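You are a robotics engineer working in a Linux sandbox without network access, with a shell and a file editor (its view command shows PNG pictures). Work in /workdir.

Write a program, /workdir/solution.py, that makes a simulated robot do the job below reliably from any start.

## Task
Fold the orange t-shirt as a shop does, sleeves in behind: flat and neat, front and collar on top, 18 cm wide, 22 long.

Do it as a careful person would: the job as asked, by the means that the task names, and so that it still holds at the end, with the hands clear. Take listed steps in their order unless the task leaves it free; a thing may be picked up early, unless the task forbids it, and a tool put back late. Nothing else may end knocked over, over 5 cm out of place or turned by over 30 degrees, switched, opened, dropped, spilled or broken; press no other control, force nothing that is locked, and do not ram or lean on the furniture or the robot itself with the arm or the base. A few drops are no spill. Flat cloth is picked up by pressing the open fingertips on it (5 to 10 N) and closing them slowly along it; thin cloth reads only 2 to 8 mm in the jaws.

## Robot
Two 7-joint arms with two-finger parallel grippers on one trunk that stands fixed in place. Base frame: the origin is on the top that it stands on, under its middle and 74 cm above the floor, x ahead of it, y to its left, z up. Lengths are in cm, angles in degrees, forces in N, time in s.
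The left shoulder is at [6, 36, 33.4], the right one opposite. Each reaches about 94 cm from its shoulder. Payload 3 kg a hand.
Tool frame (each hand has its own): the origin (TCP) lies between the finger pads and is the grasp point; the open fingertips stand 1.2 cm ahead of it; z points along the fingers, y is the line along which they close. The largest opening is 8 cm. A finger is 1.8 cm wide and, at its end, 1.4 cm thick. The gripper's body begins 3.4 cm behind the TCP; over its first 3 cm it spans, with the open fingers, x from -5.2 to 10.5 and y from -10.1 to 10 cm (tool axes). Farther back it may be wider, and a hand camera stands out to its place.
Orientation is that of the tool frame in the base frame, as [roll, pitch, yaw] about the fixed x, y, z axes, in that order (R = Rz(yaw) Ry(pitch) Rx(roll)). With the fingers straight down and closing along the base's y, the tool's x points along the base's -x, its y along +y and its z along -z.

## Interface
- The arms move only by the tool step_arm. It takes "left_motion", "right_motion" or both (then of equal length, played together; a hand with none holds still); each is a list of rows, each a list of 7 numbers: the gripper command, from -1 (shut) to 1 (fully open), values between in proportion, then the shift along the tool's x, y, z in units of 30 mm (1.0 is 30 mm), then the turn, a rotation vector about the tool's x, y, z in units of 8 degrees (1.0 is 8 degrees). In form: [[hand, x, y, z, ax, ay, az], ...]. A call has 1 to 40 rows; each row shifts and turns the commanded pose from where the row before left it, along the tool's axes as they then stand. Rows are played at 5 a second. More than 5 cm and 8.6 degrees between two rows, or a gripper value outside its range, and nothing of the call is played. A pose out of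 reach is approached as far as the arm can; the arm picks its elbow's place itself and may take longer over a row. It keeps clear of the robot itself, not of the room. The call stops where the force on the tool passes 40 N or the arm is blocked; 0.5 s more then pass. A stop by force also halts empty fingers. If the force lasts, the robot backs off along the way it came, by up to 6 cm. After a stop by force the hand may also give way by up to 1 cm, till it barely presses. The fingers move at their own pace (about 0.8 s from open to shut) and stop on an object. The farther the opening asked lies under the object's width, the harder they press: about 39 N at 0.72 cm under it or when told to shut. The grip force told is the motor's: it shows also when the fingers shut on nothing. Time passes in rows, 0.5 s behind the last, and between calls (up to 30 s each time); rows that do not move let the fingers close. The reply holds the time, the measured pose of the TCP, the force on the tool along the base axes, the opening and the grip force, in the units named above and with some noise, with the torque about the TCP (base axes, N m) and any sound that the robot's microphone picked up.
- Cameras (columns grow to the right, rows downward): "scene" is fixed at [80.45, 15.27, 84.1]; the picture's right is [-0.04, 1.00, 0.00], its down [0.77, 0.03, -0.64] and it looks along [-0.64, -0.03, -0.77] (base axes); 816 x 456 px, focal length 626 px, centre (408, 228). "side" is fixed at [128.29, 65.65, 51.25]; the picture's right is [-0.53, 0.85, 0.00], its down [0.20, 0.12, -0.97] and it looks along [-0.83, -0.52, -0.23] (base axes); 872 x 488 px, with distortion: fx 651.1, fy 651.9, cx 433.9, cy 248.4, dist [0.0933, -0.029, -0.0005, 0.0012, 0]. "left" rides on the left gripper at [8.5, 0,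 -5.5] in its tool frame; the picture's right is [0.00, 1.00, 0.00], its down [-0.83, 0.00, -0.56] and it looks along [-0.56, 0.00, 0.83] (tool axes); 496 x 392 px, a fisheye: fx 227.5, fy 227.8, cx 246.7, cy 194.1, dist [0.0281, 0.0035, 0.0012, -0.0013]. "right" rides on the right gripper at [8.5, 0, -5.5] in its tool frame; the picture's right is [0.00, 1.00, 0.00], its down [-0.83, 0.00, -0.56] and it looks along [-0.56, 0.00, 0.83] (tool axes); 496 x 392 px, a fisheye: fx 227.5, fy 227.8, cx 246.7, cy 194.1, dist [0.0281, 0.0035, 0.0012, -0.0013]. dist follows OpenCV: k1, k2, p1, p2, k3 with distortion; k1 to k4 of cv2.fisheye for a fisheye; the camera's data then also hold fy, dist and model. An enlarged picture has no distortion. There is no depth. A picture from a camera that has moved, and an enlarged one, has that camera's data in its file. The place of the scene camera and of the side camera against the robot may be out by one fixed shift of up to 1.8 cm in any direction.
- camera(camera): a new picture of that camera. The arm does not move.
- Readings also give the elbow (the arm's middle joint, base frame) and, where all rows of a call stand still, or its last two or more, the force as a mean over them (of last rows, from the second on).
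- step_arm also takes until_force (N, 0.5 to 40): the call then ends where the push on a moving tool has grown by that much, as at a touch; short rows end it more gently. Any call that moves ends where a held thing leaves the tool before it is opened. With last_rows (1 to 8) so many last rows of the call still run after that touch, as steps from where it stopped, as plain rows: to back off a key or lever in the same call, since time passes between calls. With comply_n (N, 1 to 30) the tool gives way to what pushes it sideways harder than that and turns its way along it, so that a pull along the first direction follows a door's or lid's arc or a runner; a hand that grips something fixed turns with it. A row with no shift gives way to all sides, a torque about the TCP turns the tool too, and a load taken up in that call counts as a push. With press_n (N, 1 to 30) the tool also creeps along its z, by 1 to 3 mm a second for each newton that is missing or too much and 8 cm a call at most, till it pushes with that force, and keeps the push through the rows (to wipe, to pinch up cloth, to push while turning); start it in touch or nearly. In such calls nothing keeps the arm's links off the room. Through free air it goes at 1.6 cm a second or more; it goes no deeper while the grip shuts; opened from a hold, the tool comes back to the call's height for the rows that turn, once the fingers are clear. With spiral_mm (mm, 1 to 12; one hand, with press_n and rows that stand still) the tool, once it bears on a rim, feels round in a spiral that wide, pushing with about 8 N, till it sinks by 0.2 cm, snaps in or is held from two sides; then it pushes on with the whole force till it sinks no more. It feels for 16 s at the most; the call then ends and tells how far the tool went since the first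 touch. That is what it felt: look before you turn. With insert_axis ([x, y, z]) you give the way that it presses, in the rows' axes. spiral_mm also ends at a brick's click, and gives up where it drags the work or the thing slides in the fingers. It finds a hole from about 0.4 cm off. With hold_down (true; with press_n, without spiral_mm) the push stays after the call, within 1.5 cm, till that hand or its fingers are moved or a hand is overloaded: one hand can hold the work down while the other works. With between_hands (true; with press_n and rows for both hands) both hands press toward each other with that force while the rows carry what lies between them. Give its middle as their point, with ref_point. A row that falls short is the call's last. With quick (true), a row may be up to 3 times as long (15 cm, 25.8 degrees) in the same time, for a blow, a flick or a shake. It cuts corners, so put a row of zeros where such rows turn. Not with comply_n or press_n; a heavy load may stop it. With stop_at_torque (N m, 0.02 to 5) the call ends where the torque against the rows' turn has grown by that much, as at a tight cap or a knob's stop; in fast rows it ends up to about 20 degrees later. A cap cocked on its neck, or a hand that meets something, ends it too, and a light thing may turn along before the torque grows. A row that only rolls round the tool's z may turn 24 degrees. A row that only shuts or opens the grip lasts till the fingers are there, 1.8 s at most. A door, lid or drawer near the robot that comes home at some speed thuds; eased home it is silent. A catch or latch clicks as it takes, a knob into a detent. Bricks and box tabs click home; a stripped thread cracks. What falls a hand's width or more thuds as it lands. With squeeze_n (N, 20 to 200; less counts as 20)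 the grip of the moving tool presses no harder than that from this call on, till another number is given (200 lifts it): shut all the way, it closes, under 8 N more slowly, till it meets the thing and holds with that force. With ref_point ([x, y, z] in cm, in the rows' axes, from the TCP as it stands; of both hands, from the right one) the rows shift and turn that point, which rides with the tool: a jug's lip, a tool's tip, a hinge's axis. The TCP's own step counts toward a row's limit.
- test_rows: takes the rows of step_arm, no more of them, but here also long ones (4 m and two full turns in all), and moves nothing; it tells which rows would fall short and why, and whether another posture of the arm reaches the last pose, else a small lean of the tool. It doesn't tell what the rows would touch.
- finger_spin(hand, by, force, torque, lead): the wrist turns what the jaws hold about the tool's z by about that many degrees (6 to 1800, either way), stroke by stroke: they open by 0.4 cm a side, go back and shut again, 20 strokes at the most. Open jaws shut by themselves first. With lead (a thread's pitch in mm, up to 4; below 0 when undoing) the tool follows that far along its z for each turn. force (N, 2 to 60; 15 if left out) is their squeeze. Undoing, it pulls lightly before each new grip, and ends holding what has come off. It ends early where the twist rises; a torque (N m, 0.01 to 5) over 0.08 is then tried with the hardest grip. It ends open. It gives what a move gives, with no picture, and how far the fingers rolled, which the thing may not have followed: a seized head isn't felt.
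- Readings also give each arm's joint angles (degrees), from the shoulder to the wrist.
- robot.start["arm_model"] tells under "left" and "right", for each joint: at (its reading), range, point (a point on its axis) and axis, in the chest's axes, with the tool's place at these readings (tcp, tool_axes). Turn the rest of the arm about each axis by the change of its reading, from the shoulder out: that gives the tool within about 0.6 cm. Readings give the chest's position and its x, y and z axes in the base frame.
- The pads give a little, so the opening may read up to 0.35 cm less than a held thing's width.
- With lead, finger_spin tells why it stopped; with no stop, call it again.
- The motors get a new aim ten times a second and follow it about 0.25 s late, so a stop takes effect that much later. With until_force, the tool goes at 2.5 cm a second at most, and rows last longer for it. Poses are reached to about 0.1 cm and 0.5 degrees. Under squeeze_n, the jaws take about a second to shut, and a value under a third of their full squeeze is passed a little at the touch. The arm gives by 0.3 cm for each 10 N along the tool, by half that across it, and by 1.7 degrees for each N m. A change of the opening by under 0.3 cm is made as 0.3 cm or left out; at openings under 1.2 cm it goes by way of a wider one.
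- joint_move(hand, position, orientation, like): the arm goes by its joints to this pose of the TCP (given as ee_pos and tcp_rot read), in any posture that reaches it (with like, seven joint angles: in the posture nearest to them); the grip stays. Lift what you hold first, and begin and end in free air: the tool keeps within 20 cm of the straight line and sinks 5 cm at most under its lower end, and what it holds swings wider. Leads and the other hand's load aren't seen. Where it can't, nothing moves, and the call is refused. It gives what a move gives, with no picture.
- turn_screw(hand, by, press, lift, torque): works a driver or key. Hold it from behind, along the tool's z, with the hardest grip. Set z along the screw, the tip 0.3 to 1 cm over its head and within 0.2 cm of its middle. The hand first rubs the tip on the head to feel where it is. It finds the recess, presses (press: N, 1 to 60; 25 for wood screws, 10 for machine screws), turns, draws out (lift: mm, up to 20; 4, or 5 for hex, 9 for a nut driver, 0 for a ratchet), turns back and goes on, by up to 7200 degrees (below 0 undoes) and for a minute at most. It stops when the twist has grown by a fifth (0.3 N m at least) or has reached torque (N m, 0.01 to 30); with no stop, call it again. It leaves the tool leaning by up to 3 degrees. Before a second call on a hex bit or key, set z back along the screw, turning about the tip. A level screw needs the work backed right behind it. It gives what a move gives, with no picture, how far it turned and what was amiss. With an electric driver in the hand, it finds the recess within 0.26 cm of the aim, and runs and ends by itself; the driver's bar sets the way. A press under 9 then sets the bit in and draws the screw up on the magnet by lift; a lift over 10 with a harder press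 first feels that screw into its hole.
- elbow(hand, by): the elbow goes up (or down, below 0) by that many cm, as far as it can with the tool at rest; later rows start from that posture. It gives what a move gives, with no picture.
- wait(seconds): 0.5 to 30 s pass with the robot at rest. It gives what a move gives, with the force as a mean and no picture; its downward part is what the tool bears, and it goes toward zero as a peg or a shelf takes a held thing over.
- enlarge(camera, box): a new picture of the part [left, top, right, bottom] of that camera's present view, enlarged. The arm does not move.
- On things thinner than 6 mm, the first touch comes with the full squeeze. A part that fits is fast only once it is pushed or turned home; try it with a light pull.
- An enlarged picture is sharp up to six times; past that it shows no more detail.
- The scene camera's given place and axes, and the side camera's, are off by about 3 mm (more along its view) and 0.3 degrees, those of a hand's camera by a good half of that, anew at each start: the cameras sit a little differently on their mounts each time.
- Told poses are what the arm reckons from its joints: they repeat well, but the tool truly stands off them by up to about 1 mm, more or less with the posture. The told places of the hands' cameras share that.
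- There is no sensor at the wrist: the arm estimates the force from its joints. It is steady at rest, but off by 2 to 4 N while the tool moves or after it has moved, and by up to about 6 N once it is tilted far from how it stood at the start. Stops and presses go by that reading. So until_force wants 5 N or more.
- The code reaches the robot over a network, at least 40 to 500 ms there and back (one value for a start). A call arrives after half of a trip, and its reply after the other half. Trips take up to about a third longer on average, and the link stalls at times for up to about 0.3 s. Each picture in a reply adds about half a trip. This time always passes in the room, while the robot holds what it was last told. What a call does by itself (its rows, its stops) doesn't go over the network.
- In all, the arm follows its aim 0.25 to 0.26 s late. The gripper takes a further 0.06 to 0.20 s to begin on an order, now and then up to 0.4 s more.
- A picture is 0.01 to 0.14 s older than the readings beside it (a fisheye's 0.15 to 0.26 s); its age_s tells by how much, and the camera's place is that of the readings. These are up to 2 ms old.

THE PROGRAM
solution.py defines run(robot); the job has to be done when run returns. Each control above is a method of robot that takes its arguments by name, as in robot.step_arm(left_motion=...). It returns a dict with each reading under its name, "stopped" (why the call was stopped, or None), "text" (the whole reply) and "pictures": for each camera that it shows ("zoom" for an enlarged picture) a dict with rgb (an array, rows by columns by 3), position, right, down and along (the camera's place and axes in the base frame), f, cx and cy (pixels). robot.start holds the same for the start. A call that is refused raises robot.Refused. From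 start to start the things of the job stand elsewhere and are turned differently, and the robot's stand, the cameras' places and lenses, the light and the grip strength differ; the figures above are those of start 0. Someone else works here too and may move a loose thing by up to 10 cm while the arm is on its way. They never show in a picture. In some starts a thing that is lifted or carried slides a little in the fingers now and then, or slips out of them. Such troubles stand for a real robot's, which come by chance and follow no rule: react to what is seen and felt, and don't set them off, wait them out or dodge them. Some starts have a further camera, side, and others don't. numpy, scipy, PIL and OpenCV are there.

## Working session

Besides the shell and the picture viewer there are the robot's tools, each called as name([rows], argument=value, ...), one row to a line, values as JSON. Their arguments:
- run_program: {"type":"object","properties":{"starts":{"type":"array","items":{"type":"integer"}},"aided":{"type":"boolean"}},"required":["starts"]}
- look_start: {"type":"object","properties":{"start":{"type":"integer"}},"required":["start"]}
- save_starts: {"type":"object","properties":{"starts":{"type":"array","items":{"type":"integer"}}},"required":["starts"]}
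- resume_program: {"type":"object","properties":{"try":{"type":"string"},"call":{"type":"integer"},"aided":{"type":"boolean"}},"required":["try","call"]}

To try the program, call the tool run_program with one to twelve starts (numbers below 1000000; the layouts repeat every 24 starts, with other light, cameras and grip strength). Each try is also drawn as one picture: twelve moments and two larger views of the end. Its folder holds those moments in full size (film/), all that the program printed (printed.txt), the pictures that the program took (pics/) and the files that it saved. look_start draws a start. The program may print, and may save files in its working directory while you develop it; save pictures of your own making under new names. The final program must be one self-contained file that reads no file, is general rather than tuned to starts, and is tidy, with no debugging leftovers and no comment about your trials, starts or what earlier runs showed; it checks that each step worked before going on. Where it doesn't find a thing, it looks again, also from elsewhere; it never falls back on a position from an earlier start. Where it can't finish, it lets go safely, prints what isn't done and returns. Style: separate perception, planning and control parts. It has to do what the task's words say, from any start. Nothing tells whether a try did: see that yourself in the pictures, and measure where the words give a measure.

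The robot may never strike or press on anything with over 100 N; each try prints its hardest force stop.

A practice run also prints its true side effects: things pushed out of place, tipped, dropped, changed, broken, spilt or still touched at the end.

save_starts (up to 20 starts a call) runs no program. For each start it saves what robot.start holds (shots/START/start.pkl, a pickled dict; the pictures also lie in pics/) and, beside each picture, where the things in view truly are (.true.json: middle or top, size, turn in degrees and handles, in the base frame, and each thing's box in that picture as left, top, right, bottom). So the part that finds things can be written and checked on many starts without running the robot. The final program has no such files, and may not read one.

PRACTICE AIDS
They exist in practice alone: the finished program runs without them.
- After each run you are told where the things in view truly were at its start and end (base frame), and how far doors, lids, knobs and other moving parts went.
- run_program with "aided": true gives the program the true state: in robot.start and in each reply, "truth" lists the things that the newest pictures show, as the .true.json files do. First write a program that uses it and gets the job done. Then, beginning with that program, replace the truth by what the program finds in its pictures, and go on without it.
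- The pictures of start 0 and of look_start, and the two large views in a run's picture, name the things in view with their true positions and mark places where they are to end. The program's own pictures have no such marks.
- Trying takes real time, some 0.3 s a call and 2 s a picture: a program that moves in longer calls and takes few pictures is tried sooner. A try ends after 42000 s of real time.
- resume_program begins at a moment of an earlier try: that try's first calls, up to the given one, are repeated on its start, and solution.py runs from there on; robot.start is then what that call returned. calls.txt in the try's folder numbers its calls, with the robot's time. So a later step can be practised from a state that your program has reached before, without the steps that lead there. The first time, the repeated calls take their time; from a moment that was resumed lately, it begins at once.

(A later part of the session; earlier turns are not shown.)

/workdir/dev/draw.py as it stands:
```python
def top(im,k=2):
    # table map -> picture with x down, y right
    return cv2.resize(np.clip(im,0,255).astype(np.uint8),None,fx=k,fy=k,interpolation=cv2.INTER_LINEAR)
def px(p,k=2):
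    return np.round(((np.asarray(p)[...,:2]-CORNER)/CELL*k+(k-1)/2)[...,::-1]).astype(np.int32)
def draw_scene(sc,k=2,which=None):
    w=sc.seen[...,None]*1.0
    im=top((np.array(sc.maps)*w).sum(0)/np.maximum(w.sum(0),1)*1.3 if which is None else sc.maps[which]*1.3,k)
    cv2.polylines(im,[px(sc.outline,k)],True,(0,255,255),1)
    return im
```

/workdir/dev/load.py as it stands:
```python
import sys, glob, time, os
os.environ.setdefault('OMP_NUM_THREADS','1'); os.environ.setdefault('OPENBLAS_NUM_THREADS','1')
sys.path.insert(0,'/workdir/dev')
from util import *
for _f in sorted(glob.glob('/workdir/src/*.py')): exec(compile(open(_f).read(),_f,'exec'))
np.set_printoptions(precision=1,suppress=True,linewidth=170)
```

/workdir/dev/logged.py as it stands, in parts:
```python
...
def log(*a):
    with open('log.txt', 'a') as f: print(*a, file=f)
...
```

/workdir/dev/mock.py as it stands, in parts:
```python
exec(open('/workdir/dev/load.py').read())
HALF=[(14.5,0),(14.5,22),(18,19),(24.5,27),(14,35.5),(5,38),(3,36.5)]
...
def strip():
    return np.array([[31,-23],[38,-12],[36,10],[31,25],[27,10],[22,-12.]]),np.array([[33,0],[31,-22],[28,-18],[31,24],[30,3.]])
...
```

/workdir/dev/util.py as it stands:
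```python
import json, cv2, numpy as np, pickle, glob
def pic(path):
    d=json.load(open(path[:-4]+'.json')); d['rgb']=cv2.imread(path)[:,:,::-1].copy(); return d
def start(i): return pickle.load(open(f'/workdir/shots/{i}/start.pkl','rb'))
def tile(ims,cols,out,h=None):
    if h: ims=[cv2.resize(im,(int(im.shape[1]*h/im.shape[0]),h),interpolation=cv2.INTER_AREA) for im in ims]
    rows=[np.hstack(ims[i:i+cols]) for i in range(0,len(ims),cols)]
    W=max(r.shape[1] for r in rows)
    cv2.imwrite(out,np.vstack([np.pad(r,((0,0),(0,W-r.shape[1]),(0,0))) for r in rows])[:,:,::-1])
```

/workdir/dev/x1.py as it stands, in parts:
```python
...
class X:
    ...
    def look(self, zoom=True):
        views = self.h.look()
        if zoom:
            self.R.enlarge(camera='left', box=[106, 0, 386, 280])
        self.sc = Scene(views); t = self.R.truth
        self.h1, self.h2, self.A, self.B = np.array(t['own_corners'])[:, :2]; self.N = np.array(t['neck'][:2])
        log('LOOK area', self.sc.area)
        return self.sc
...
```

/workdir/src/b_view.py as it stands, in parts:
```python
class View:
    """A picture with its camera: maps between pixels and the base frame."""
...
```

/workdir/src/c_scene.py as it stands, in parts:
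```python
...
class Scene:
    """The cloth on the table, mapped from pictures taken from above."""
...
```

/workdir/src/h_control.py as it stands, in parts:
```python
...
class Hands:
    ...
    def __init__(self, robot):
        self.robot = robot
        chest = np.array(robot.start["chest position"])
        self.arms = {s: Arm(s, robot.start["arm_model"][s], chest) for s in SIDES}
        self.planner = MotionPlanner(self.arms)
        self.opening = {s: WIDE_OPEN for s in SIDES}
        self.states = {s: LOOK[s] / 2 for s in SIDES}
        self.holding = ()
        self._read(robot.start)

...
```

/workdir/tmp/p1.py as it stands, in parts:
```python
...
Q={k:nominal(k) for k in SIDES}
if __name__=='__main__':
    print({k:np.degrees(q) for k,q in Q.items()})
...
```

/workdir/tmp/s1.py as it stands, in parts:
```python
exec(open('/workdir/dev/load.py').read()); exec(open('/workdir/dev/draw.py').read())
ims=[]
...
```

```bash
cd /workdir; for i in 0 3 4 5 6 10 12 13 1 2 11 17; do echo "== $i: $(grep -h "^STEP\|^TROU\|^WIDTH\|^GUARD\|Error" runs/007_start$i/log.txt | cut -c1-60 | sed 's/STEP //; s/\(WIDTH [0-9]*\)\..*/\1/; s/shoulders.*/shoulders/' | tr '\n' ';')"; done; grep -v "^TRUTH" runs/007_start17/log.txt | grep -v camera | head -62 | cut -c1-330
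```

```text
== 0: trail;spread;WIDTH 40;TROUBLE the shirt is not in view;TROUBLE the shirt is not in view;TROUBLE the shirt is not in view;
== 3: trail;trail;TROUBLE there is no cloth between the fingers;trail;TROUBLE there is no cloth between the fingers;trail;spread;TROUBLE there is no cloth between the fingers;
== 4: trail;spread;WIDTH 38;spread;trail;TROUBLE there is no cloth between the fingers;spread;trail;TROUBLE there is no cloth between the fingers;spread;trail;TROUBLE there is no cloth between the fingers;
== 5: trail;trail;spread;WIDTH 37;spread;trail;spread;WIDTH 48;spread;spread;trail;GUARD;
== 6: trail;spread;WIDTH 35;spread;trail;spread;TROUBLE there is no cloth between the fingers;spread;TROUBLE there is no cloth between the fingers;spread;TROUBLE there is no cloth between the fingers;
== 10: trail;spread;WIDTH 46;hem;spread;trail;spread;TROUBLE there is no cloth between the fingers;spread;TROUBLE there is no cloth between the fingers;spread;TROUBLE there is no cloth between the fingers;
== 12: trail;trail;trail;trail;trail;GUARD;
== 13: trail;spread;WIDTH 37;spread;WIDTH 43;spread;trail;spread;GUARD;
== 1: trail;spread;TROUBLE there is no cloth between the fingers;spread;TROUBLE there is no cloth between the fingers;spread;TROUBLE there is no cloth between the fingers;
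== 2: trail;spread;WIDTH 39;spread;TROUBLE there is no cloth between the fingers;TROUBLE2 there is no cloth between the fingers;trail;trail;GUARD;
== 11: trail;trail;spread;WIDTH 46;spread;WIDTH 46;hem;WIDTH 28;GUARD;
== 17: trail;spread;WIDTH 42;shoulders;TROUBLE there is no cloth between the fingers;shoulders;TROUBLE there is no cloth between the fingers;shoulders;TROUBLE there is no cloth between the fingers;
VARIANT 17 {'tip': 'neck', 'close': 'v', 'station': 'in', 'side': 2, 'hem': 'd', 'shift': 'none', 'cross': 1}
  #1 step_arm {'left_motion': 14, 'right_motion': 14} t=3.6 real=5 T=5 stop=None
      l p=[32.96, 14.99, 36.11] F=[0.1, -1.0, 0.0] w=8.02 q=[40, -39, -2, 150, -1, 68, -51]
      r p=[32.94, -14.99, 36.19] F=[-0.6, -0.1, 0.5] w=8.02 q=[29, -39, 8, 150, 5, 69, -57]
LOOK area 273.75
FRAME [ 31.3 -24.3] [-0.2  1. ] False None
reach [array([24.5,  8.7])] (('right',), 0, np.float64(0.05), [array([63.8,  0. ,  0. ])]) 5.1
reach [array([24.5,  8.7])] (('left',), 1, np.float64(0.08), [array([-115.7,   -4.2,   -8.7])]) 6.2
STEP trail
  #4 step_arm {'left_motion': 10, 'right_motion': 10} t=10.3 real=9 T=28 stop=None
      l p=[40.01, 33.01, 41.27] F=[0.2, -0.1, 0.2] w=8.02 q=[30, -42, -19, 143, -13, 78, -72]
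      r p=[24.33, 8.65, 9.72] F=[1.1, -0.4, 3.1] w=5.02 q=[39, 17, 27, 140, -16, 26, 15]
  #5 step_arm {'left_motion': 4, 'right_motion': 4} t=11.7 real=14 T=43 stop=None
      l p=[40.07, 33.01, 41.2] F=[0.7, 0.2, 0.3] w=8.02 q=[30, -43, -20, 143, -13, 78, -72]
      r p=[24.53, 8.74, 3.06] F=[0.7, -1.5, 0.8] w=5.02 q=[45, 27, 18, 137, -26, 18, 23]
  #6 step_arm {'right_motion': 5, 'press_n': 7.0} t=13.3 real=67 T=110 stop=None
      r p=[24.59, 8.69, 2.24] F=[-1.8, -1.6, 1.8] w=5.02 q=[46, 29, 17, 137, -27, 17, 23]
      text clock: 13.3 | left_ee_pos: [40.07, 33.02, 41.21] | left_tcp_rot: [179.9, 0.2, 89.9] | left_wrist_force: [0.5, -0.1, 0.2] | left_mean force: [0.63, 0.06, 0.21] | left_wrist_torque: [-0.19, -0.08, 0.19] | left_grip_width: 8.02 | left_grasp_force: 0.0 | left_joint angles: [30.1, -42.6, -19.7, 143.1, -13.3, 78.0, -71.9] |
  #7 step_arm {'right_motion': 1, 'press_n': 7.0} t=15.2 real=188 T=298 stop=None
      r p=[24.61, 8.74, 2.04] F=[0.3, -2.7, 6.6] w=0.65 q=[47, 29, 16, 137, -28, 17, 24]
      text clock: 15.2 | left_ee_pos: [40.07, 33.02, 41.21] | left_tcp_rot: [179.9, 0.2, 89.9] | left_wrist_force: [0.7, 0.2, 0.1] | left_wrist_torque: [-0.22, -0.06, 0.19] | left_grip_width: 8.02 | left_grasp_force: 0.1 | left_joint angles: [30.1, -42.6, -19.7, 143.1, -13.3, 78.0, -71.9] | left_elbow: [-6.18, 46.3, 61.9] | righ
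  #8 step_arm {'left_motion': 31, 'right_motion': 31} t=22.2 real=337 T=635 stop=None
      l p=[39.98, 32.99, 41.16] F=[0.4, -0.2, 0.3] w=8.02 q=[30, -42, -19, 143, -13, 78, -71]
      r p=[31.98, 20.86, 3.37] F=[-1.8, -2.2, 1.4] w=0.61 q=[53, 40, 12, 110, -13, 29, 9]
  #9 step_arm {'right_motion': 1} t=23.4 real=33 T=668 stop=None
      r p=[32.02, 20.88, 3.36] F=[-0.1, -2.3, 1.6] w=5.02 q=[53, 40, 12, 110, -13, 29, 9]
  #10 step_arm {'right_motion': 3} t=24.5 real=19 T=686 stop=None
      r p=[32.01, 20.64, 10.42] F=[-0.2, -3.0, -0.5] w=5.02 q=[50, 31, 15, 112, -11, 35, 8]
  #11 step_arm {'left_motion': 11, 'right_motion': 11} t=27.4 real=4 T=691 stop=None
      l p=[32.86, 14.99, 36.21] F=[0.9, 0.6, 0.6] w=8.02 q=[40, -39, -2, 150, -1, 69, -51]
      r p=[33.09, -14.96, 36.09] F=[1.6, -1.9, 1.9] w=8.02 q=[34, -39, 3, 150, 2, 68, -54]
LOOK area 414.75
FRAME [46.9 -8.9] [-0.4  0.9] False None
STEP spread
reach [array([31.7, 22.1]), array([ 29.7, -10.8])] None 1.8
reach [array([31.7, 22.1]), array([ 29.7, -10.8])] (('left', 'right'), 2, np.float64(0.09), [array([-84.5,   1.4, -15. ]), array([97.2, -1. ,  8. ])]) 0.9
  #15 step_arm {'left_motion': 7, 'right_motion': 7} t=32.6 real=8 T=706 stop=None
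      l p=[32.13, 19.53, 9.4] F=[-0.6, -1.3, 0.8] w=5.02 q=[29, -3, 5, 165, -23, 30, -29]
      r p=[29.43, -9.6, 9.63] F=[-0.1, -2.0, 0.3] w=5.02 q=[33, 1, 16, 160, -15, 25, -35]
  #16 step_arm {'left_motion': 4, 'right_motion': 4} t=34.0 real=20 T=726 stop=None
      l p=[31.81, 21.47, 2.89] F=[-0.5, -1.4, 0.7] w=5.02 q=[28, 12, -1, 163, -44, 18, -14]
      r p=[29.69, -10.5, 2.97] F=[2.1, -1.1, 1.2] w=5.02 q=[36, 15, 7, 158, -36, 15, -19]
  #17 step_arm {'left_motion': 5, 'right_motion': 5, 'press_n': 7.0} t=35.5 real=31 T=757 stop=None
      l p=[31.71, 21.62, 2.21] F=[-0.5, -0.5, 1.3] w=5.02 q=[29, 14, -2, 162, -46, 17, -12]
      r p=[29.71, -10.66, 2.43] F=[-1.3, -0.8, -0.1] w=5.02 q=[36, 16, 6, 157, -38, 14, -18]
      text clock: 35.5 | left_ee_pos: [31.71, 21.62, 2.21] | left_tcp_rot: [179.9, -14.9, 95.7] | left_wrist_force: [-0.5, -0.5, 1.3] | left_mean force: [-0.48, -0.93, 0.8] | left_wrist_torque: [-0.18, -0.23, 0.12] | left_grip_width: 5.02 | left_grasp_force: 0.1 | left_joint angles: [28.6, 13.6, -2.3, 162.5, -46.4, 16.9, -11.9] 
  #18 step_arm {'left_motion': 1, 'right_motion': 1, 'press_n': 7.0} t=41.1 real=221 T=977 stop=None
      l p=[31.79, 21.68, 2.04] F=[-0.8, -1.1, 7.3] w=0.57 q=[29, 14, -3, 162, -47, 16, -12]
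      r p=[29.71, -10.71, 1.78] F=[-1.0, -1.1, 6.7] w=0.34 q=[37, 18, 4, 157, -40, 13, -16]
      text clock: 41.1 | left_ee_pos: [31.79, 21.68, 2.04] | left_tcp_rot: [179.8, -14.8, 95.7] | left_wrist_force: [-0.8, -1.1, 7.3] | left_wrist_torque: [-0.31, -0.25, 0.03] | left_grip_width: 0.57 | left_grasp_force: 26.6 | left_joint angles: [28.7, 14.1, -2.8, 162.3, -47.2, 16.4, -11.5] | left_elbow: [19.92, 28.8, 62.0] | ri
  #19 step_arm {'left_motion': 12, 'right_motion': 12} t=44.1 real=192 T=1169 stop=None
      l p=[33.1, 16.38, 45.09] F=[0.7, 0.1, -1.2] w=0.57 q=[23, -39, 10, 136, 5, 87, -56]
      r p=[32.88, -16.44, 45.03] F=[-0.8, 0.4, 1.4] w=0.3 q=[25, -42, 8, 138, 5, 83, -71]
  #20 step_arm {'left_motion': 21, 'right_motion': 21, 'until_force': 6} t=47.1 real=96 T=1266 stop=stopped in row 12 (left hand): the force on the tool changed by as much as was asked; the commanded pose now lies on the row's line, as far along as the tool got
      l p=[33.08, 21.34, 45.03] F=[0.1, -3.2, -1.0] w=0.53 q=[22, -44, 5, 139, 2, 88, -61]
      r p=[32.83, -21.49, 44.94] F=[0.7, 1.3, 0.1] w=0.3 q=[24, -46, 4, 142, 2, 85, -76]
WIDTH 42.29745193566614
lay option 7 0.09 [ 44.   21.1   2.   44.  -21.1   2. ] [array([-87.1,  20.6,  -0.5]), array([102.2,  20.6,   0.4])]
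  #24 step_arm {'left_motion': 5, 'right_motion': 5} t=49.1 real=43 T=1321 stop=None
      l p=[14.57, 20.85, 35.17] F=[1.1, -1.9, 0.4] w=0.53 q=[33, -56, 12, 158, 15, 106, -56]
      r p=[14.51, -20.88, 35.12] F=[0.4, 0.8, 0.6] w=0.3 q=[34, -57, 12, 158, 15, 105, -71]
  #25 step_arm {'left_motion': 15, 'right_motion': 15} t=52.7 real=109 T=1430 stop=None
```

```bash
cd /workdir
cat > dev/looks.py <<'E'
exec(open('/workdir/dev/load.py').read()); exec(open('/workdir/dev/draw.py').read())
import re
def looks(run):
    """(left pic, right pic, truth, step before) of every look from above in a run"""
    L=sorted(glob.glob(f'{run}/pics/*_left.png'))[1:]; R=sorted(glob.glob(f'{run}/pics/*_right.png'))[1:]
    T=[]; step=''
    for l in open(f'{run}/log.txt'):
        if l.startswith('STEP'): step=l.split()[1]
        if l.startswith('TROUBLE'): step+='!'
        if l.startswith('TRUTH'): T.append((json.loads(l.split(' ',2)[2]),step,int(l.split()[1])))
    out=[]
    for a,b,(t,st,n) in zip(L,R,T):
        if abs(json.load(open(a[:-4]+'.json'))['position'][2]-41.7)<1: out.append((a,b,t,st,n))
    return out
def mark(im,t,k=2):
    if t:
        for p,n in zip(t['own_corners']+[t['neck']],'12ABN'): cv2.circle(im,px(p,k),3,(255,255,255),-1); cv2.putText(im,n,px(p,k)+[4,-4],0,.6,(0,0,255),2)
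if __name__=='__main__':
    ims=[]; cols=int(sys.argv[1]); first=int(sys.argv[2])
    for run in sys.argv[3:]:
        row=[]
        for a,b,t,st,n in looks('/workdir/runs/'+run)[first:first+cols]:
            try: sc=Scene([View(pic(a)),View(pic(b))]); im=draw_scene(sc)
            except Trouble: im=np.zeros((592,768,3),np.uint8)
            mark(im,t); im=im[90:520,110:660].copy(); cv2.putText(im,f'{run} #{n} {st}',(4,22),0,.75,(255,255,0),2); row.append(im)
        ims+=row+[np.zeros((430,550,3),np.uint8)]*(cols-len(row))
    tile(ims,cols,'/workdir/tmp/s.jpg',min(430,int(1650/cols*430/550)))
E
python3 dev/looks.py 5 1 007_start{0,3,4,5,6,10}
```

```text
(no output)
```

View /workdir/tmp/s.jpg

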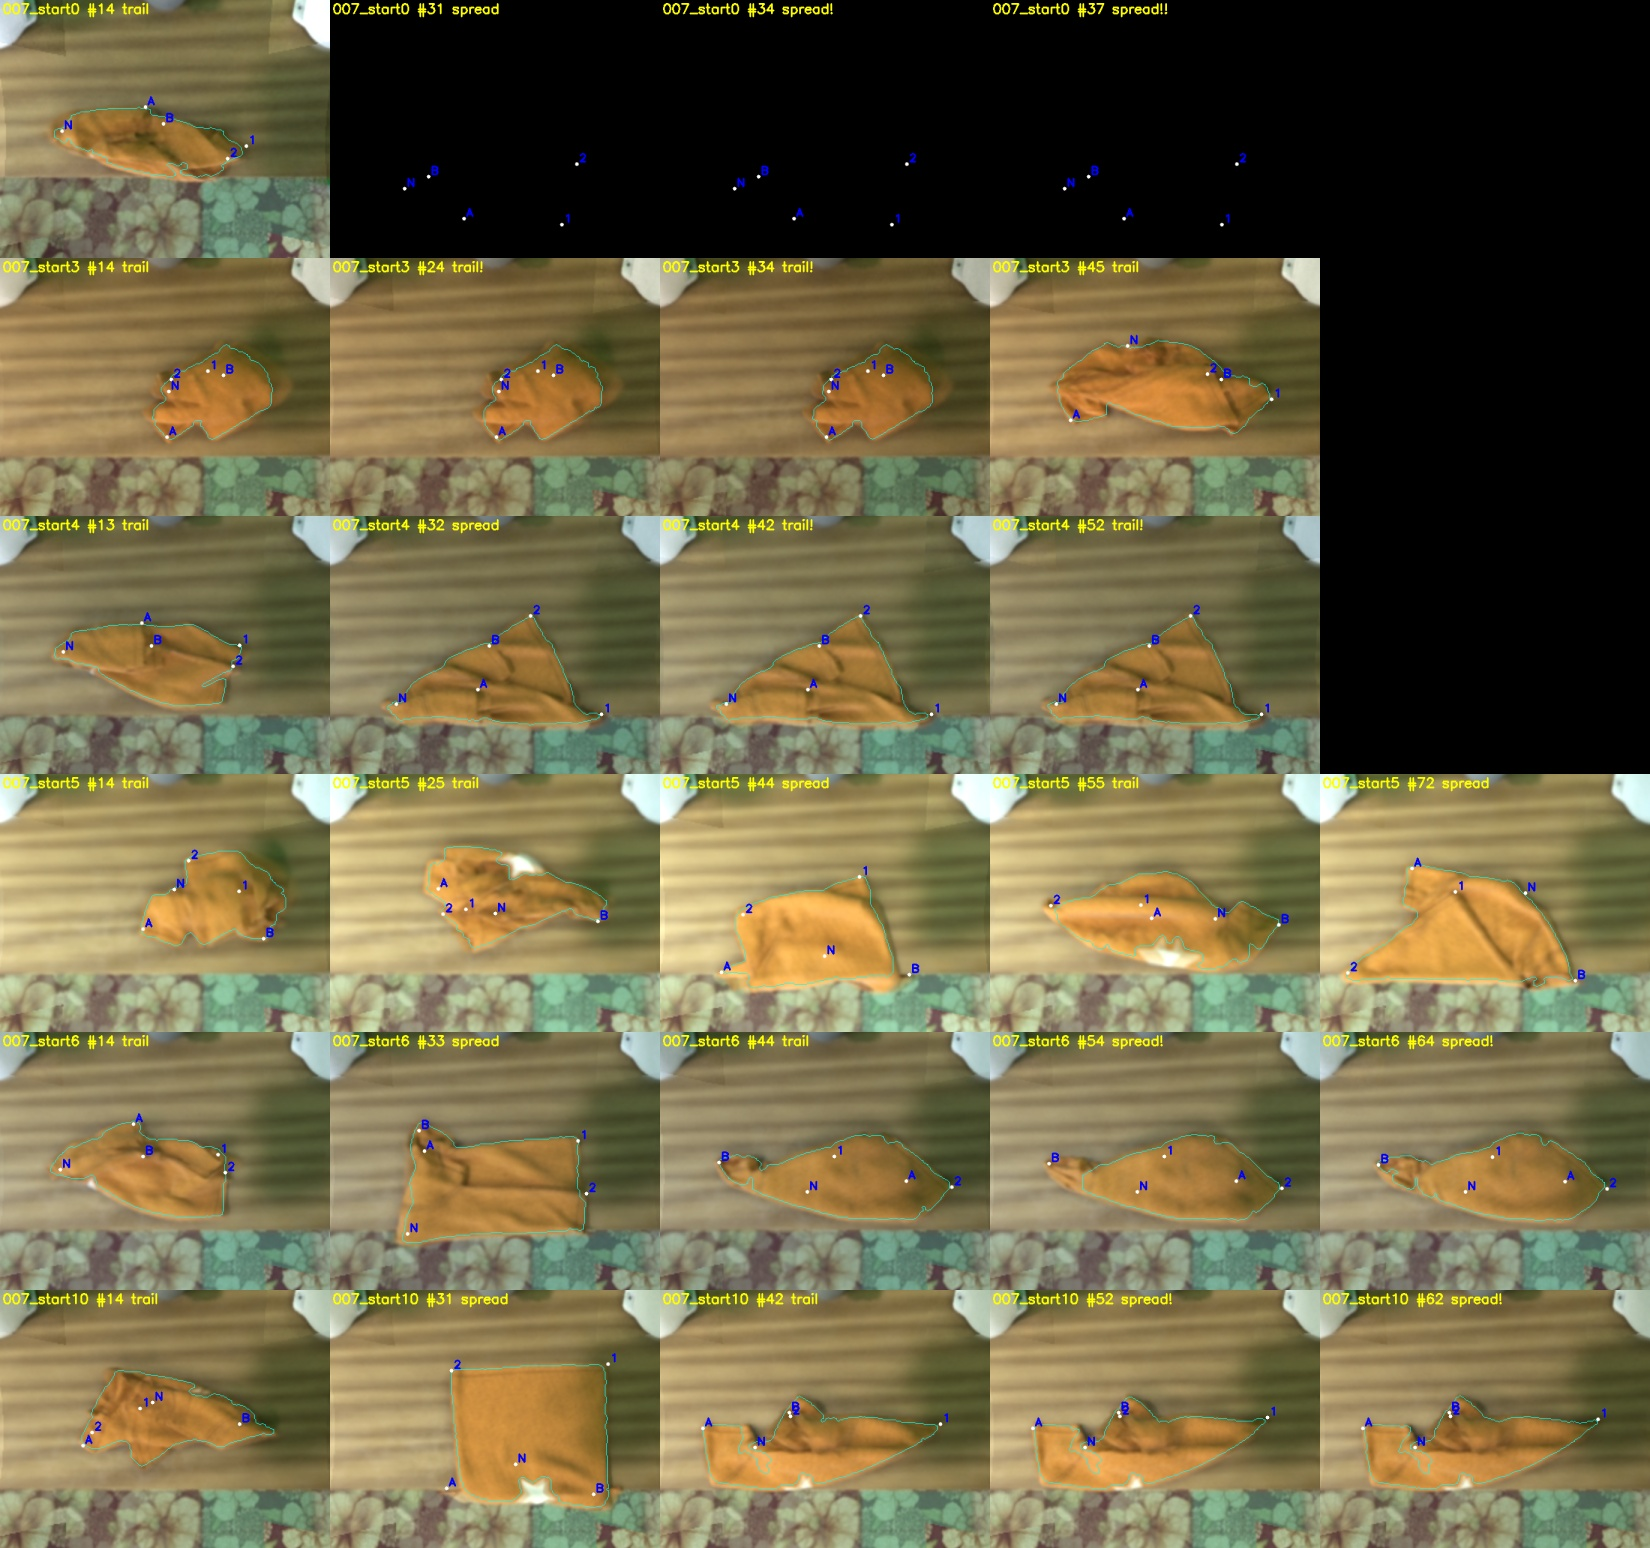

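```bash
cd /workdir; python3 dev/looks.py 5 1 007_start{12,13,1,2,11,17}; for i in 3 4 6 10 1 17; do echo == $i; grep -B4 "^TROUBLE" runs/007_start$i/log.txt | grep -v "text\|^--" | cut -c1-110 | head -9; done
```

```text
== 3
  #19 step_arm {'left_motion': 1, 'press_n': 7.0} t=50.4 real=45 T=864 stop=None
      l p=[38.71, 1.41, 1.97] F=[-0.1, 0.4, 1.6] w=0.0 q=[42, 27, 4, 139, -6, 15, -134]
TROUBLE there is no cloth between the fingers
  #28 step_arm {'left_motion': 5, 'press_n': 7.0} t=69.1 real=23 T=974 stop=None
      l p=[39.02, 1.25, 2.16] F=[0.4, 0.4, 0.5] w=4.97 q=[41, 27, 4, 139, -8, 14, -135]
  #29 step_arm {'left_motion': 1, 'press_n': 7.0} t=70.8 real=9 T=983 stop=None
      l p=[39.03, 1.25, 2.16] F=[0.3, 0.5, 0.4] w=0.0 q=[41, 27, 4, 139, -8, 14, -135]
TROUBLE there is no cloth between the fingers
      r p=[29.8, -17.89, 2.32] F=[-1.3, -0.3, 1.5] w=4.99 q=[29, 14, 4, 163, -32, 14, -4]
== 4
  #36 step_arm {'right_motion': 5, 'press_n': 7.0} t=76.8 real=31 T=1552 stop=None
      r p=[26.25, 6.99, 2.36] F=[0.4, -1.0, 1.8] w=4.96 q=[58, 26, 5, 140, -8, 14, -96]
  #37 step_arm {'right_motion': 1, 'press_n': 7.0} t=78.0 real=23 T=1575 stop=None
      r p=[26.25, 7.01, 2.25] F=[0.1, -1.6, 0.3] w=0.0 q=[58, 26, 5, 140, -8, 14, -96]
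TROUBLE there is no cloth between the fingers
  #46 step_arm {'right_motion': 5, 'press_n': 7.0} t=93.3 real=22 T=1662 stop=None
      r p=[26.47, 6.83, 2.35] F=[1.2, 0.5, 1.8] w=5.0 q=[56, 26, 6, 140, -11, 14, -90]
  #47 step_arm {'right_motion': 1, 'press_n': 7.0} t=94.4 real=23 T=1685 stop=None
      r p=[26.46, 6.83, 2.35] F=[1.2, 0.6, 1.8] w=0.0 q=[56, 26, 6, 140, -11, 14, -90]
== 6
      r p=[30.96, -19.55, 2.17] F=[0.2, 1.0, 2.3] w=5.0 q=[27, 14, 2, 164, -27, 14, -4]
  #49 step_arm {'left_motion': 1, 'right_motion': 1, 'press_n': 7.0} t=115.4 real=42 T=1909 stop=None
      l p=[35.2, 23.55, 2.13] F=[0.4, -1.2, 3.8] w=0.0 q=[24, 15, -4, 161, -34, 13, -17]
      r p=[30.94, -19.59, 1.7] F=[0.1, 0.5, 7.7] w=0.44 q=[28, 15, 1, 163, -28, 13, -3]
TROUBLE there is no cloth between the fingers
      r p=[34.99, -12.63, 2.36] F=[0.7, 0.2, 1.1] w=5.0 q=[36, 18, 0, 154, -40, 14, -34]
  #59 step_arm {'left_motion': 1, 'right_motion': 1, 'press_n': 7.0} t=135.4 real=209 T=2266 stop=None
      l p=[35.85, 23.56, 1.57] F=[-0.1, 0.3, 7.2] w=0.0 q=[24, 17, -5, 160, -45, 11, -20]
      r p=[35.05, -12.75, 1.83] F=[-0.6, 1.5, 6.4] w=0.48 q=[36, 19, -2, 153, -41, 12, -33]
== 10
      r p=[33.12, -23.17, 2.41] F=[-1.0, -0.9, 1.6] w=4.99 q=[23, 13, 0, 164, -17, 14, -4]
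  #47 step_arm {'left_motion': 1, 'right_motion': 1, 'press_n': 7.0} t=118.6 real=56 T=2065 stop=None
      l p=[32.16, 21.21, 1.6] F=[-1.5, 1.7, 5.8] w=0.34 q=[20, 16, 4, 162, -41, 13, -4]
      r p=[33.08, -23.15, 2.31] F=[0.1, -0.7, 0.8] w=0.0 q=[24, 13, 0, 164, -18, 14, -4]
TROUBLE there is no cloth between the fingers
      r p=[33.06, -23.0, 2.46] F=[0.5, -0.4, 1.7] w=4.99 q=[21, 13, 3, 164, -16, 14, -3]
  #57 step_arm {'left_motion': 1, 'right_motion': 1, 'press_n': 7.0} t=136.0 real=75 T=2282 stop=None
      l p=[31.41, 20.74, 1.56] F=[-1.4, -0.9, 13.4] w=0.36 q=[19, 16, 6, 163, -40, 14, 1]
      r p=[33.03, -22.94, 2.25] F=[-0.3, -0.4, 2.8] w=0.0 q=[22, 13, 1, 164, -18, 13, -1]
== 1
  #18 step_arm {'left_motion': 1, 'right_motion': 1, 'press_n': 7.0} t=55.3 real=81 T=965 stop=None
      l p=[29.82, 14.41, 1.72] F=[1.3, -1.8, 5.8] w=0.0 q=[36, 16, 2, 160, -31, 12, -8]
      r p=[31.66, -18.82, 1.69] F=[0.2, 0.1, 5.2] w=0.61 q=[25, 16, 3, 161, -46, 13, -10]
TROUBLE there is no cloth between the fingers
      r p=[31.43, -19.93, 1.7] F=[1.0, 1.7, -0.3] w=4.99 q=[19, 16, 9, 160, -63, 20, -11]
  #28 step_arm {'left_motion': 1, 'right_motion': 1, 'press_n': 7.0} t=78.0 real=175 T=1426 stop=None
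      l p=[27.39, 13.97, 1.68] F=[-0.8, -0.9, 7.4] w=0.0 q=[33, 16, 7, 162, -35, 12, 1]
      r p=[31.44, -19.96, 1.51] F=[-0.7, -0.8, 22.6] w=0.61 q=[19, 16, 9, 160, -63, 20, -10]
TROUBLE there is no cloth between the fingers
== 17
      r p=[52.45, 7.78, 2.0] F=[-0.6, -0.7, 2.0] w=3.99 q=[39, 43, 4, 105, -6, 32, 59]
  #37 step_arm {'left_motion': 1, 'right_motion': 1, 'press_n': 7.0} t=78.9 real=38 T=1688 stop=None
      l p=[31.13, 21.17, 1.86] F=[-1.0, 0.5, 6.9] w=0.34 q=[53, 15, -16, 163, 35, 17, -190]
      r p=[52.46, 7.8, 1.55] F=[1.1, -0.3, 1.0] w=0.0 q=[39, 44, 4, 105, -6, 32, 59]
TROUBLE there is no cloth between the fingers
      r p=[52.29, 7.76, 2.27] F=[-0.8, 1.3, 1.4] w=3.99 q=[36, 43, 7, 105, -9, 32, 62]
  #47 step_arm {'left_motion': 1, 'right_motion': 1, 'press_n': 7.0} t=99.7 real=46 T=1863 stop=None
      l p=[30.69, 20.16, 1.65] F=[-0.6, -0.6, 7.3] w=0.42 q=[52, 15, -13, 163, 34, 16, -188]
      r p=[52.34, 7.73, 1.47] F=[2.1, -2.6, 1.5] w=0.0 q=[37, 44, 7, 105, -9, 32, 62]
```

View /workdir/tmp/s.jpg

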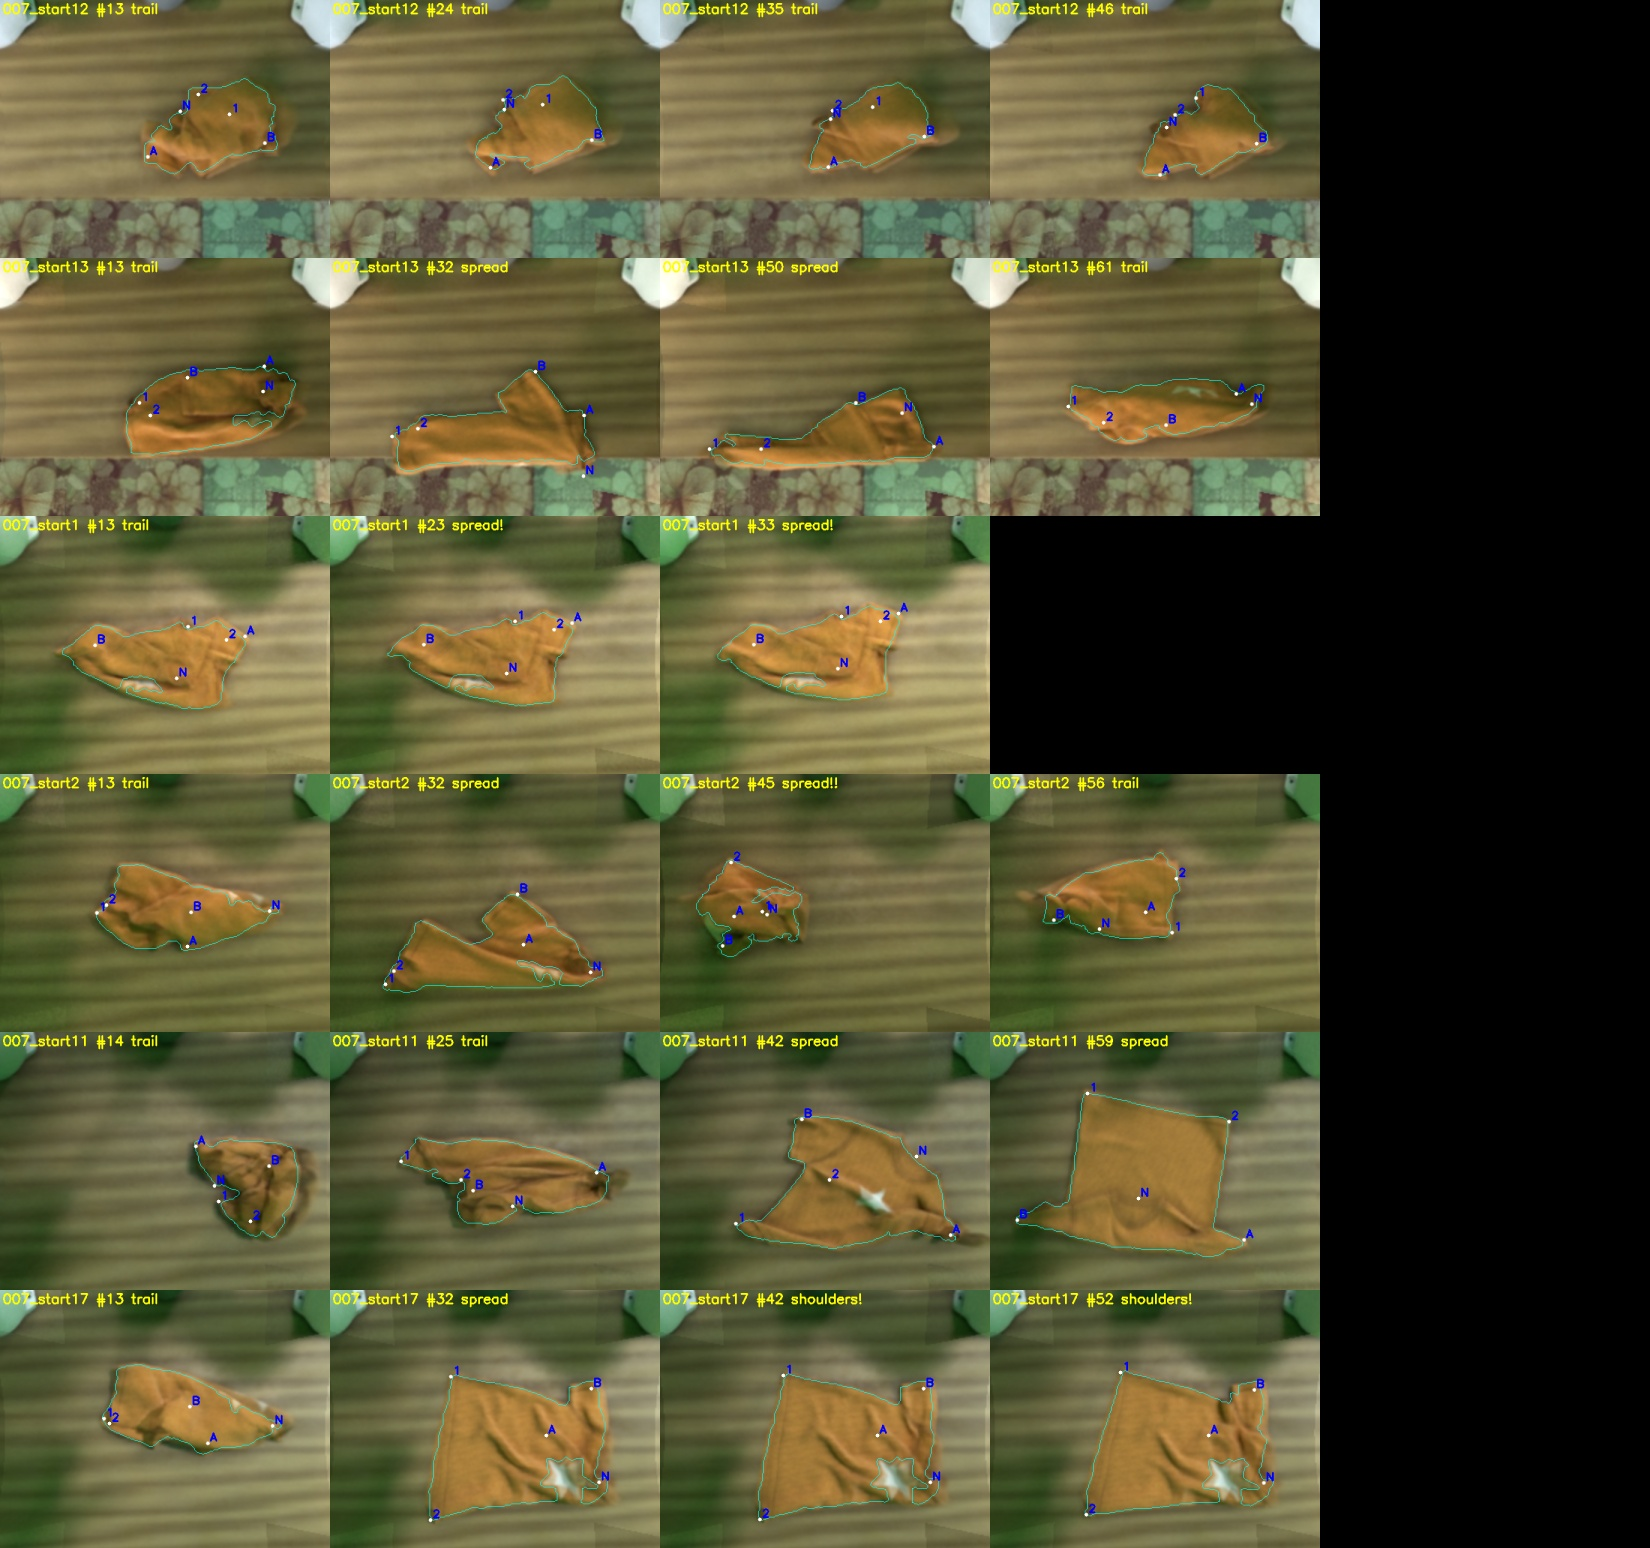

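```bash
cd /workdir; cat > dev/brief.py <<'E'
import sys,re
# one line per call: number, rows, options, sim time, real time, widths, z, Fz
for run in sys.argv[1].split(','):
    lo,hi=(int(sys.argv[2]),int(sys.argv[3])) if len(sys.argv)>2 else (0,999)
    n=0; last=0; out=''
    for l in open(f'/workdir/runs/{run}/log.txt'):
        m=re.match(r"  #(\d+) (\w+) (\{.*\}) t=(\S+) real=(\d+) T=(\d+) stop=(.*)",l)
        if m:
            n=int(m[1]); o=eval(m[3])
            if m[4]=='None': continue
            rows=o.pop('left_motion',0); rows=o.pop('right_motion',rows); t=float(m[4])
            if lo<=n<=hi: out+=f"\n#{n} {'' if m[2]=='step_arm' else m[2]} r{rows} {o or ''} dt={t-last:.1f} real={m[5]} {'' if m[7]=='None' else m[7][8:90]}"
            last=t
        elif not lo<=n<=hi: continue
        elif (m:=re.match(r"      (\w) p=(\[.*?\]) F=(\[.*?\]) w=(\S+)",l)):
            p=eval(m[2]); out+=f" | {m[1]} {p[0]:.0f},{p[1]:.0f},{p[2]:.2f} Fz={eval(m[3])[2]} w={m[4]}"
        elif re.match('STEP|TROU|WIDTH|GUARD|NOTE|Trace',l): out+='\n'+l.strip()[:150]
    print('==',run,out)
E
python3 dev/brief.py 007_start11 0 70 | cut -c1-170;  python3 dev/brief.py 007_start12 0 20 | cut -c1-170; ls runs/007_start11/pics/*.png | xargs -n1 basename | tr '\n' ' '
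```

```text
== 007_start11 
#1  r14  dt=3.4 real=4  | l 33,15,36.22 Fz=1.6 w=8.01 | r 33,-15,36.20 Fz=-1.0 w=8.01
#2 joint_move r0 {'hand': 'left'} dt=1.2 real=2  | l 33,15,36.24 Fz=-0.9 w=8.01
STEP trail
#5  r9  dt=9.4 real=14  | l 40,33,41.15 Fz=-1.2 w=8.01 | r 20,-2,9.68 Fz=-0.4 w=5.01
#6  r4  dt=1.4 real=16  | l 40,33,41.14 Fz=-0.7 w=8.01 | r 19,-2,3.01 Fz=-0.7 w=5.01
#7  r5 {'press_n': 7.0} dt=1.7 real=98  | r 19,-2,1.78 Fz=-0.2 w=5.01
#8  r1 {'press_n': 7.0} dt=1.9 real=162  | r 19,-2,1.65 Fz=8.9 w=0.64
#9  r31  dt=7.0 real=331  | l 40,33,41.22 Fz=0.6 w=8.01 | r 32,21,3.51 Fz=-0.2 w=0.62
#10  r1  dt=1.4 real=47  | r 32,21,3.42 Fz=-0.9 w=4.96
#11  r3  dt=1.3 real=29  | r 32,21,10.38 Fz=-1.6 w=4.96
#12  r11  dt=2.9 real=19  | l 33,15,36.13 Fz=0.6 w=8.01 | r 33,-15,36.14 Fz=-1.7 w=7.95
STEP trail
#16  r20  dt=10.3 real=17  | l 40,33,41.16 Fz=-0.7 w=8.01 | r 28,8,9.64 Fz=-1.5 w=4.96
#17  r4  dt=1.4 real=23  | l 40,33,41.16 Fz=-0.7 w=8.01 | r 28,8,3.05 Fz=-1.6 w=4.96
#18  r5 {'press_n': 7.0} dt=1.8 real=72  | r 28,8,1.58 Fz=3.0 w=4.96
#19  r1 {'press_n': 7.0} dt=1.8 real=49  | r 28,8,1.58 Fz=7.3 w=0.42
#20  r32  dt=7.2 real=299  | l 40,33,41.19 Fz=-0.3 w=8.01 | r 32,21,3.38 Fz=0.5 w=0.42
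#21  r1  dt=1.5 real=36  | r 32,21,3.38 Fz=0.5 w=5.04
#22  r3  dt=1.3 real=19  | r 32,21,10.39 Fz=-2.3 w=5.04
#23  r20  dt=4.7 real=8  | l 33,15,36.21 Fz=0.5 w=8.01 | r 33,-15,36.23 Fz=-0.5 w=8.01
STEP spread
#27  r8  dt=5.2 real=9  | l 35,20,9.50 Fz=1.1 w=5.01 | r 29,-15,9.44 Fz=-0.6 w=5.01
#28  r4  dt=1.4 real=16  | l 34,21,2.91 Fz=-0.7 w=5.01 | r 30,-17,2.86 Fz=-0.6 w=5.01
#29  r5 {'press_n': 7.0} dt=1.7 real=34  | l 34,21,2.14 Fz=1.3 w=5.01 | r 30,-17,1.73 Fz=-1.3 w=5.01
#30  r1 {'press_n': 7.0} dt=5.7 real=207  | l 34,22,1.76 Fz=2.1 w=0.67 | r 30,-17,1.65 Fz=-0.1 w=0.39
#31  r12  dt=3.0 real=85  | l 33,19,45.06 Fz=-0.9 w=0.64 | r 33,-19,45.11 Fz=-2.2 w=0.39
#32  r14 {'until_force': 6} dt=2.6 real=66 in row 9 (right hand): the force on the tool changed by as much as was asked; the  | l 33,23,44.98 Fz=-0.6 w=0.67 | r 33,-23,45
WIDTH 46.04739551074289
#36  r5  dt=2.5 real=55  | l 14,23,35.09 Fz=-2.9 w=0.64 | r 14,-23,35.04 Fz=-1.3 w=0.39
#37  r15  dt=3.8 real=101  | l 44,23,2.87 Fz=0.3 w=0.64 | r 44,-23,3.06 Fz=0.0 w=0.39
#38  r1  dt=5.6 real=121  | l 44,23,2.82 Fz=0.2 w=3.05 | r 44,-23,3.02 Fz=-1.3 w=3.0
#39  r3  dt=1.3 real=47  | l 49,23,9.52 Fz=0.8 w=3.05 | r 49,-23,9.64 Fz=-0.7 w=3.0
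#40  r8  dt=2.3 real=18  | l 33,15,36.16 Fz=-1.0 w=7.95 | r 33,-15,36.23 Fz=-0.6 w=8.01
STEP spread
#44  r8  dt=6.8 real=12  | l 45,26,9.60 Fz=-0.2 w=4.96 | r 23,-4,9.61 Fz=-1.1 w=5.01
#45  r4  dt=1.5 real=12  | l 45,26,3.01 Fz=-0.1 w=4.96 | r 23,-4,2.99 Fz=-0.6 w=5.01
#46  r5 {'press_n': 7.0} dt=1.6 real=33  | l 45,26,2.02 Fz=0.0 w=4.96 | r 23,-4,1.71 Fz=-1.0 w=5.01
#47  r1 {'press_n': 7.0} dt=2.2 real=110 in row 1 (left hand): the force on the tool passed its limit at 40 N (the readings | l 45,26,1.29 Fz=1.4 w=0.48 | r 23,-4,1.62 Fz
#48  r12  dt=3.1 real=183  | l 33,18,45.12 Fz=-0.3 w=0.48 | r 33,-18,45.11 Fz=-2.4 w=0.45
#49  r16 {'until_force': 6} dt=3.2 real=149 in row 13 (left hand): the force on the tool changed by as much as was asked; the  | l 33,24,45.13 Fz=-1.6 w=0.48 | r 33,-24,4
WIDTH 46.90942292098322
#53  r5  dt=2.5 real=85  | l 14,23,35.11 Fz=0.8 w=0.48 | r 14,-23,35.03 Fz=-1.1 w=0.45
#54  r15  dt=3.7 real=59  | l 44,23,3.01 Fz=-0.6 w=0.48 | r 44,-24,2.93 Fz=0.2 w=0.45
#55  r1  dt=1.2 real=15  | l 44,23,2.99 Fz=0.4 w=2.97 | r 44,-24,2.91 Fz=-0.4 w=3.05
#56  r3  dt=1.3 real=5  | l 49,23,9.66 Fz=0.3 w=2.97 | r 49,-24,9.62 Fz=-1.4 w=3.05
#57  r8  dt=2.3 real=4  | l 33,15,36.27 Fz=-0.7 w=8.01 | r 33,-15,36.14 Fz=-1.7 w=8.01
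STEP hem
#61  r18  dt=9.0 real=11  | l 27,15,8.97 Fz=-1.1 w=4.0 | r 17,-10,9.01 Fz=-2.2 w=4.0
#62  r4  dt=1.5 real=4  | l 24,14,2.85 Fz=-1.1 w=4.0 | r 18,-12,2.92 Fz=-1.1 w=4.0
#63  r5 {'press_n': 7.0} dt=1.6 real=14  | l 24,14,2.03 Fz=-1.2 w=4.0 | r 18,-12,1.77 Fz=-1.0 w=4.0
#64  r1 {'press_n': 7.0} dt=5.7 real=79  | l 24,13,1.77 Fz=1.6 w=0.42 | r 18,-12,1.75 Fz=1.7 w=0.45
#65  r13  dt=3.2 real=56  | l 33,13,44.92 Fz=0.3 w=0.39 | r 33,-13,44.91 Fz=-2.7 w=0.42
#66  r4 {'until_force': 6} dt=1.7 real=20 in row 4 (right hand): the force on the tool changed by as much as was asked; the  | l 33,14,44.93 Fz=1.5 w=0.39 | r 33,-15,44.8
WIDTH 28.603719776003494
#70  r14  dt=4.8 real=86  | l 43,-20,40.69 Fz=-2.3 w=0.39 | r 15,-21,40.98 Fz=0.2 w=0.39
GUARD
== 007_start12 
#1  r14  dt=3.6 real=5  | l 33,15,36.18 Fz=-0.4 w=8.0 | r 33,-15,36.12 Fz=1.0 w=8.0
STEP trail
#4  r12  dt=8.2 real=11  | l 40,33,41.22 Fz=-1.9 w=8.0 | r 35,9,9.79 Fz=1.0 w=5.0
#5  r4  dt=1.7 real=23  | l 40,33,41.13 Fz=-1.1 w=8.0 | r 35,9,2.99 Fz=1.0 w=5.0
#6  r5 {'press_n': 7.0} dt=1.7 real=139  | r 35,9,2.39 Fz=3.5 w=5.0
#7  r1 {'press_n': 7.0} dt=2.9 real=178  | r 35,9,2.03 Fz=6.0 w=0.51
#8  r31  dt=7.0 real=307  | l 40,33,41.21 Fz=-1.5 w=8.0 | r 32,21,3.45 Fz=2.3 w=0.51
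#9  r1  dt=1.3 real=31  | r 32,21,3.45 Fz=1.8 w=4.96
#10  r3  dt=1.4 real=25  | r 32,21,10.42 Fz=-0.4 w=4.96
#11  r12  dt=3.1 real=5  | l 33,15,36.33 Fz=-1.8 w=8.0 | r 33,-15,36.19 Fz=-0.2 w=7.96
STEP trail
#15  r10  dt=9.3 real=18  | l 40,33,41.10 Fz=0.6 w=8.0 | r 33,21,9.47 Fz=0.6 w=4.96
#16  r4  dt=1.5 real=36  | l 40,33,41.19 Fz=0.7 w=8.0 | r 33,21,3.03 Fz=0.5 w=4.96
#17  r5 {'press_n': 7.0} dt=1.7 real=73  | r 33,21,2.20 Fz=4.2 w=4.97
#18  r1 {'press_n': 7.0} dt=2.2 real=59  | r 33,21,1.86 Fz=7.6 w=0.86
#19  r33  dt=8.1 real=381  | l 40,33,41.25 Fz=0.1 w=8.0 | r 32,21,3.47 Fz=-2.4 w=0.85
#20  r1  dt=2.0 real=49  | r 32,21,3.47 Fz=-2.4 w=4.96
000_left.png 000_right.png 000_scene.png 000_side.png 003_left.png 004_right.png 016_left.png 017_right.png 018_zoom.png 031_left.png 032_right.png 033_zoom.png 043_left.png 044_right.png 045_scene.png 053_left.png 054_right.png 055_zoom.png 064_left.png 065_right.png 066_scene.png 073_left.png 074_right.png 075_zoom.png 084_left.png 085_right.png 086_scene.png 
```

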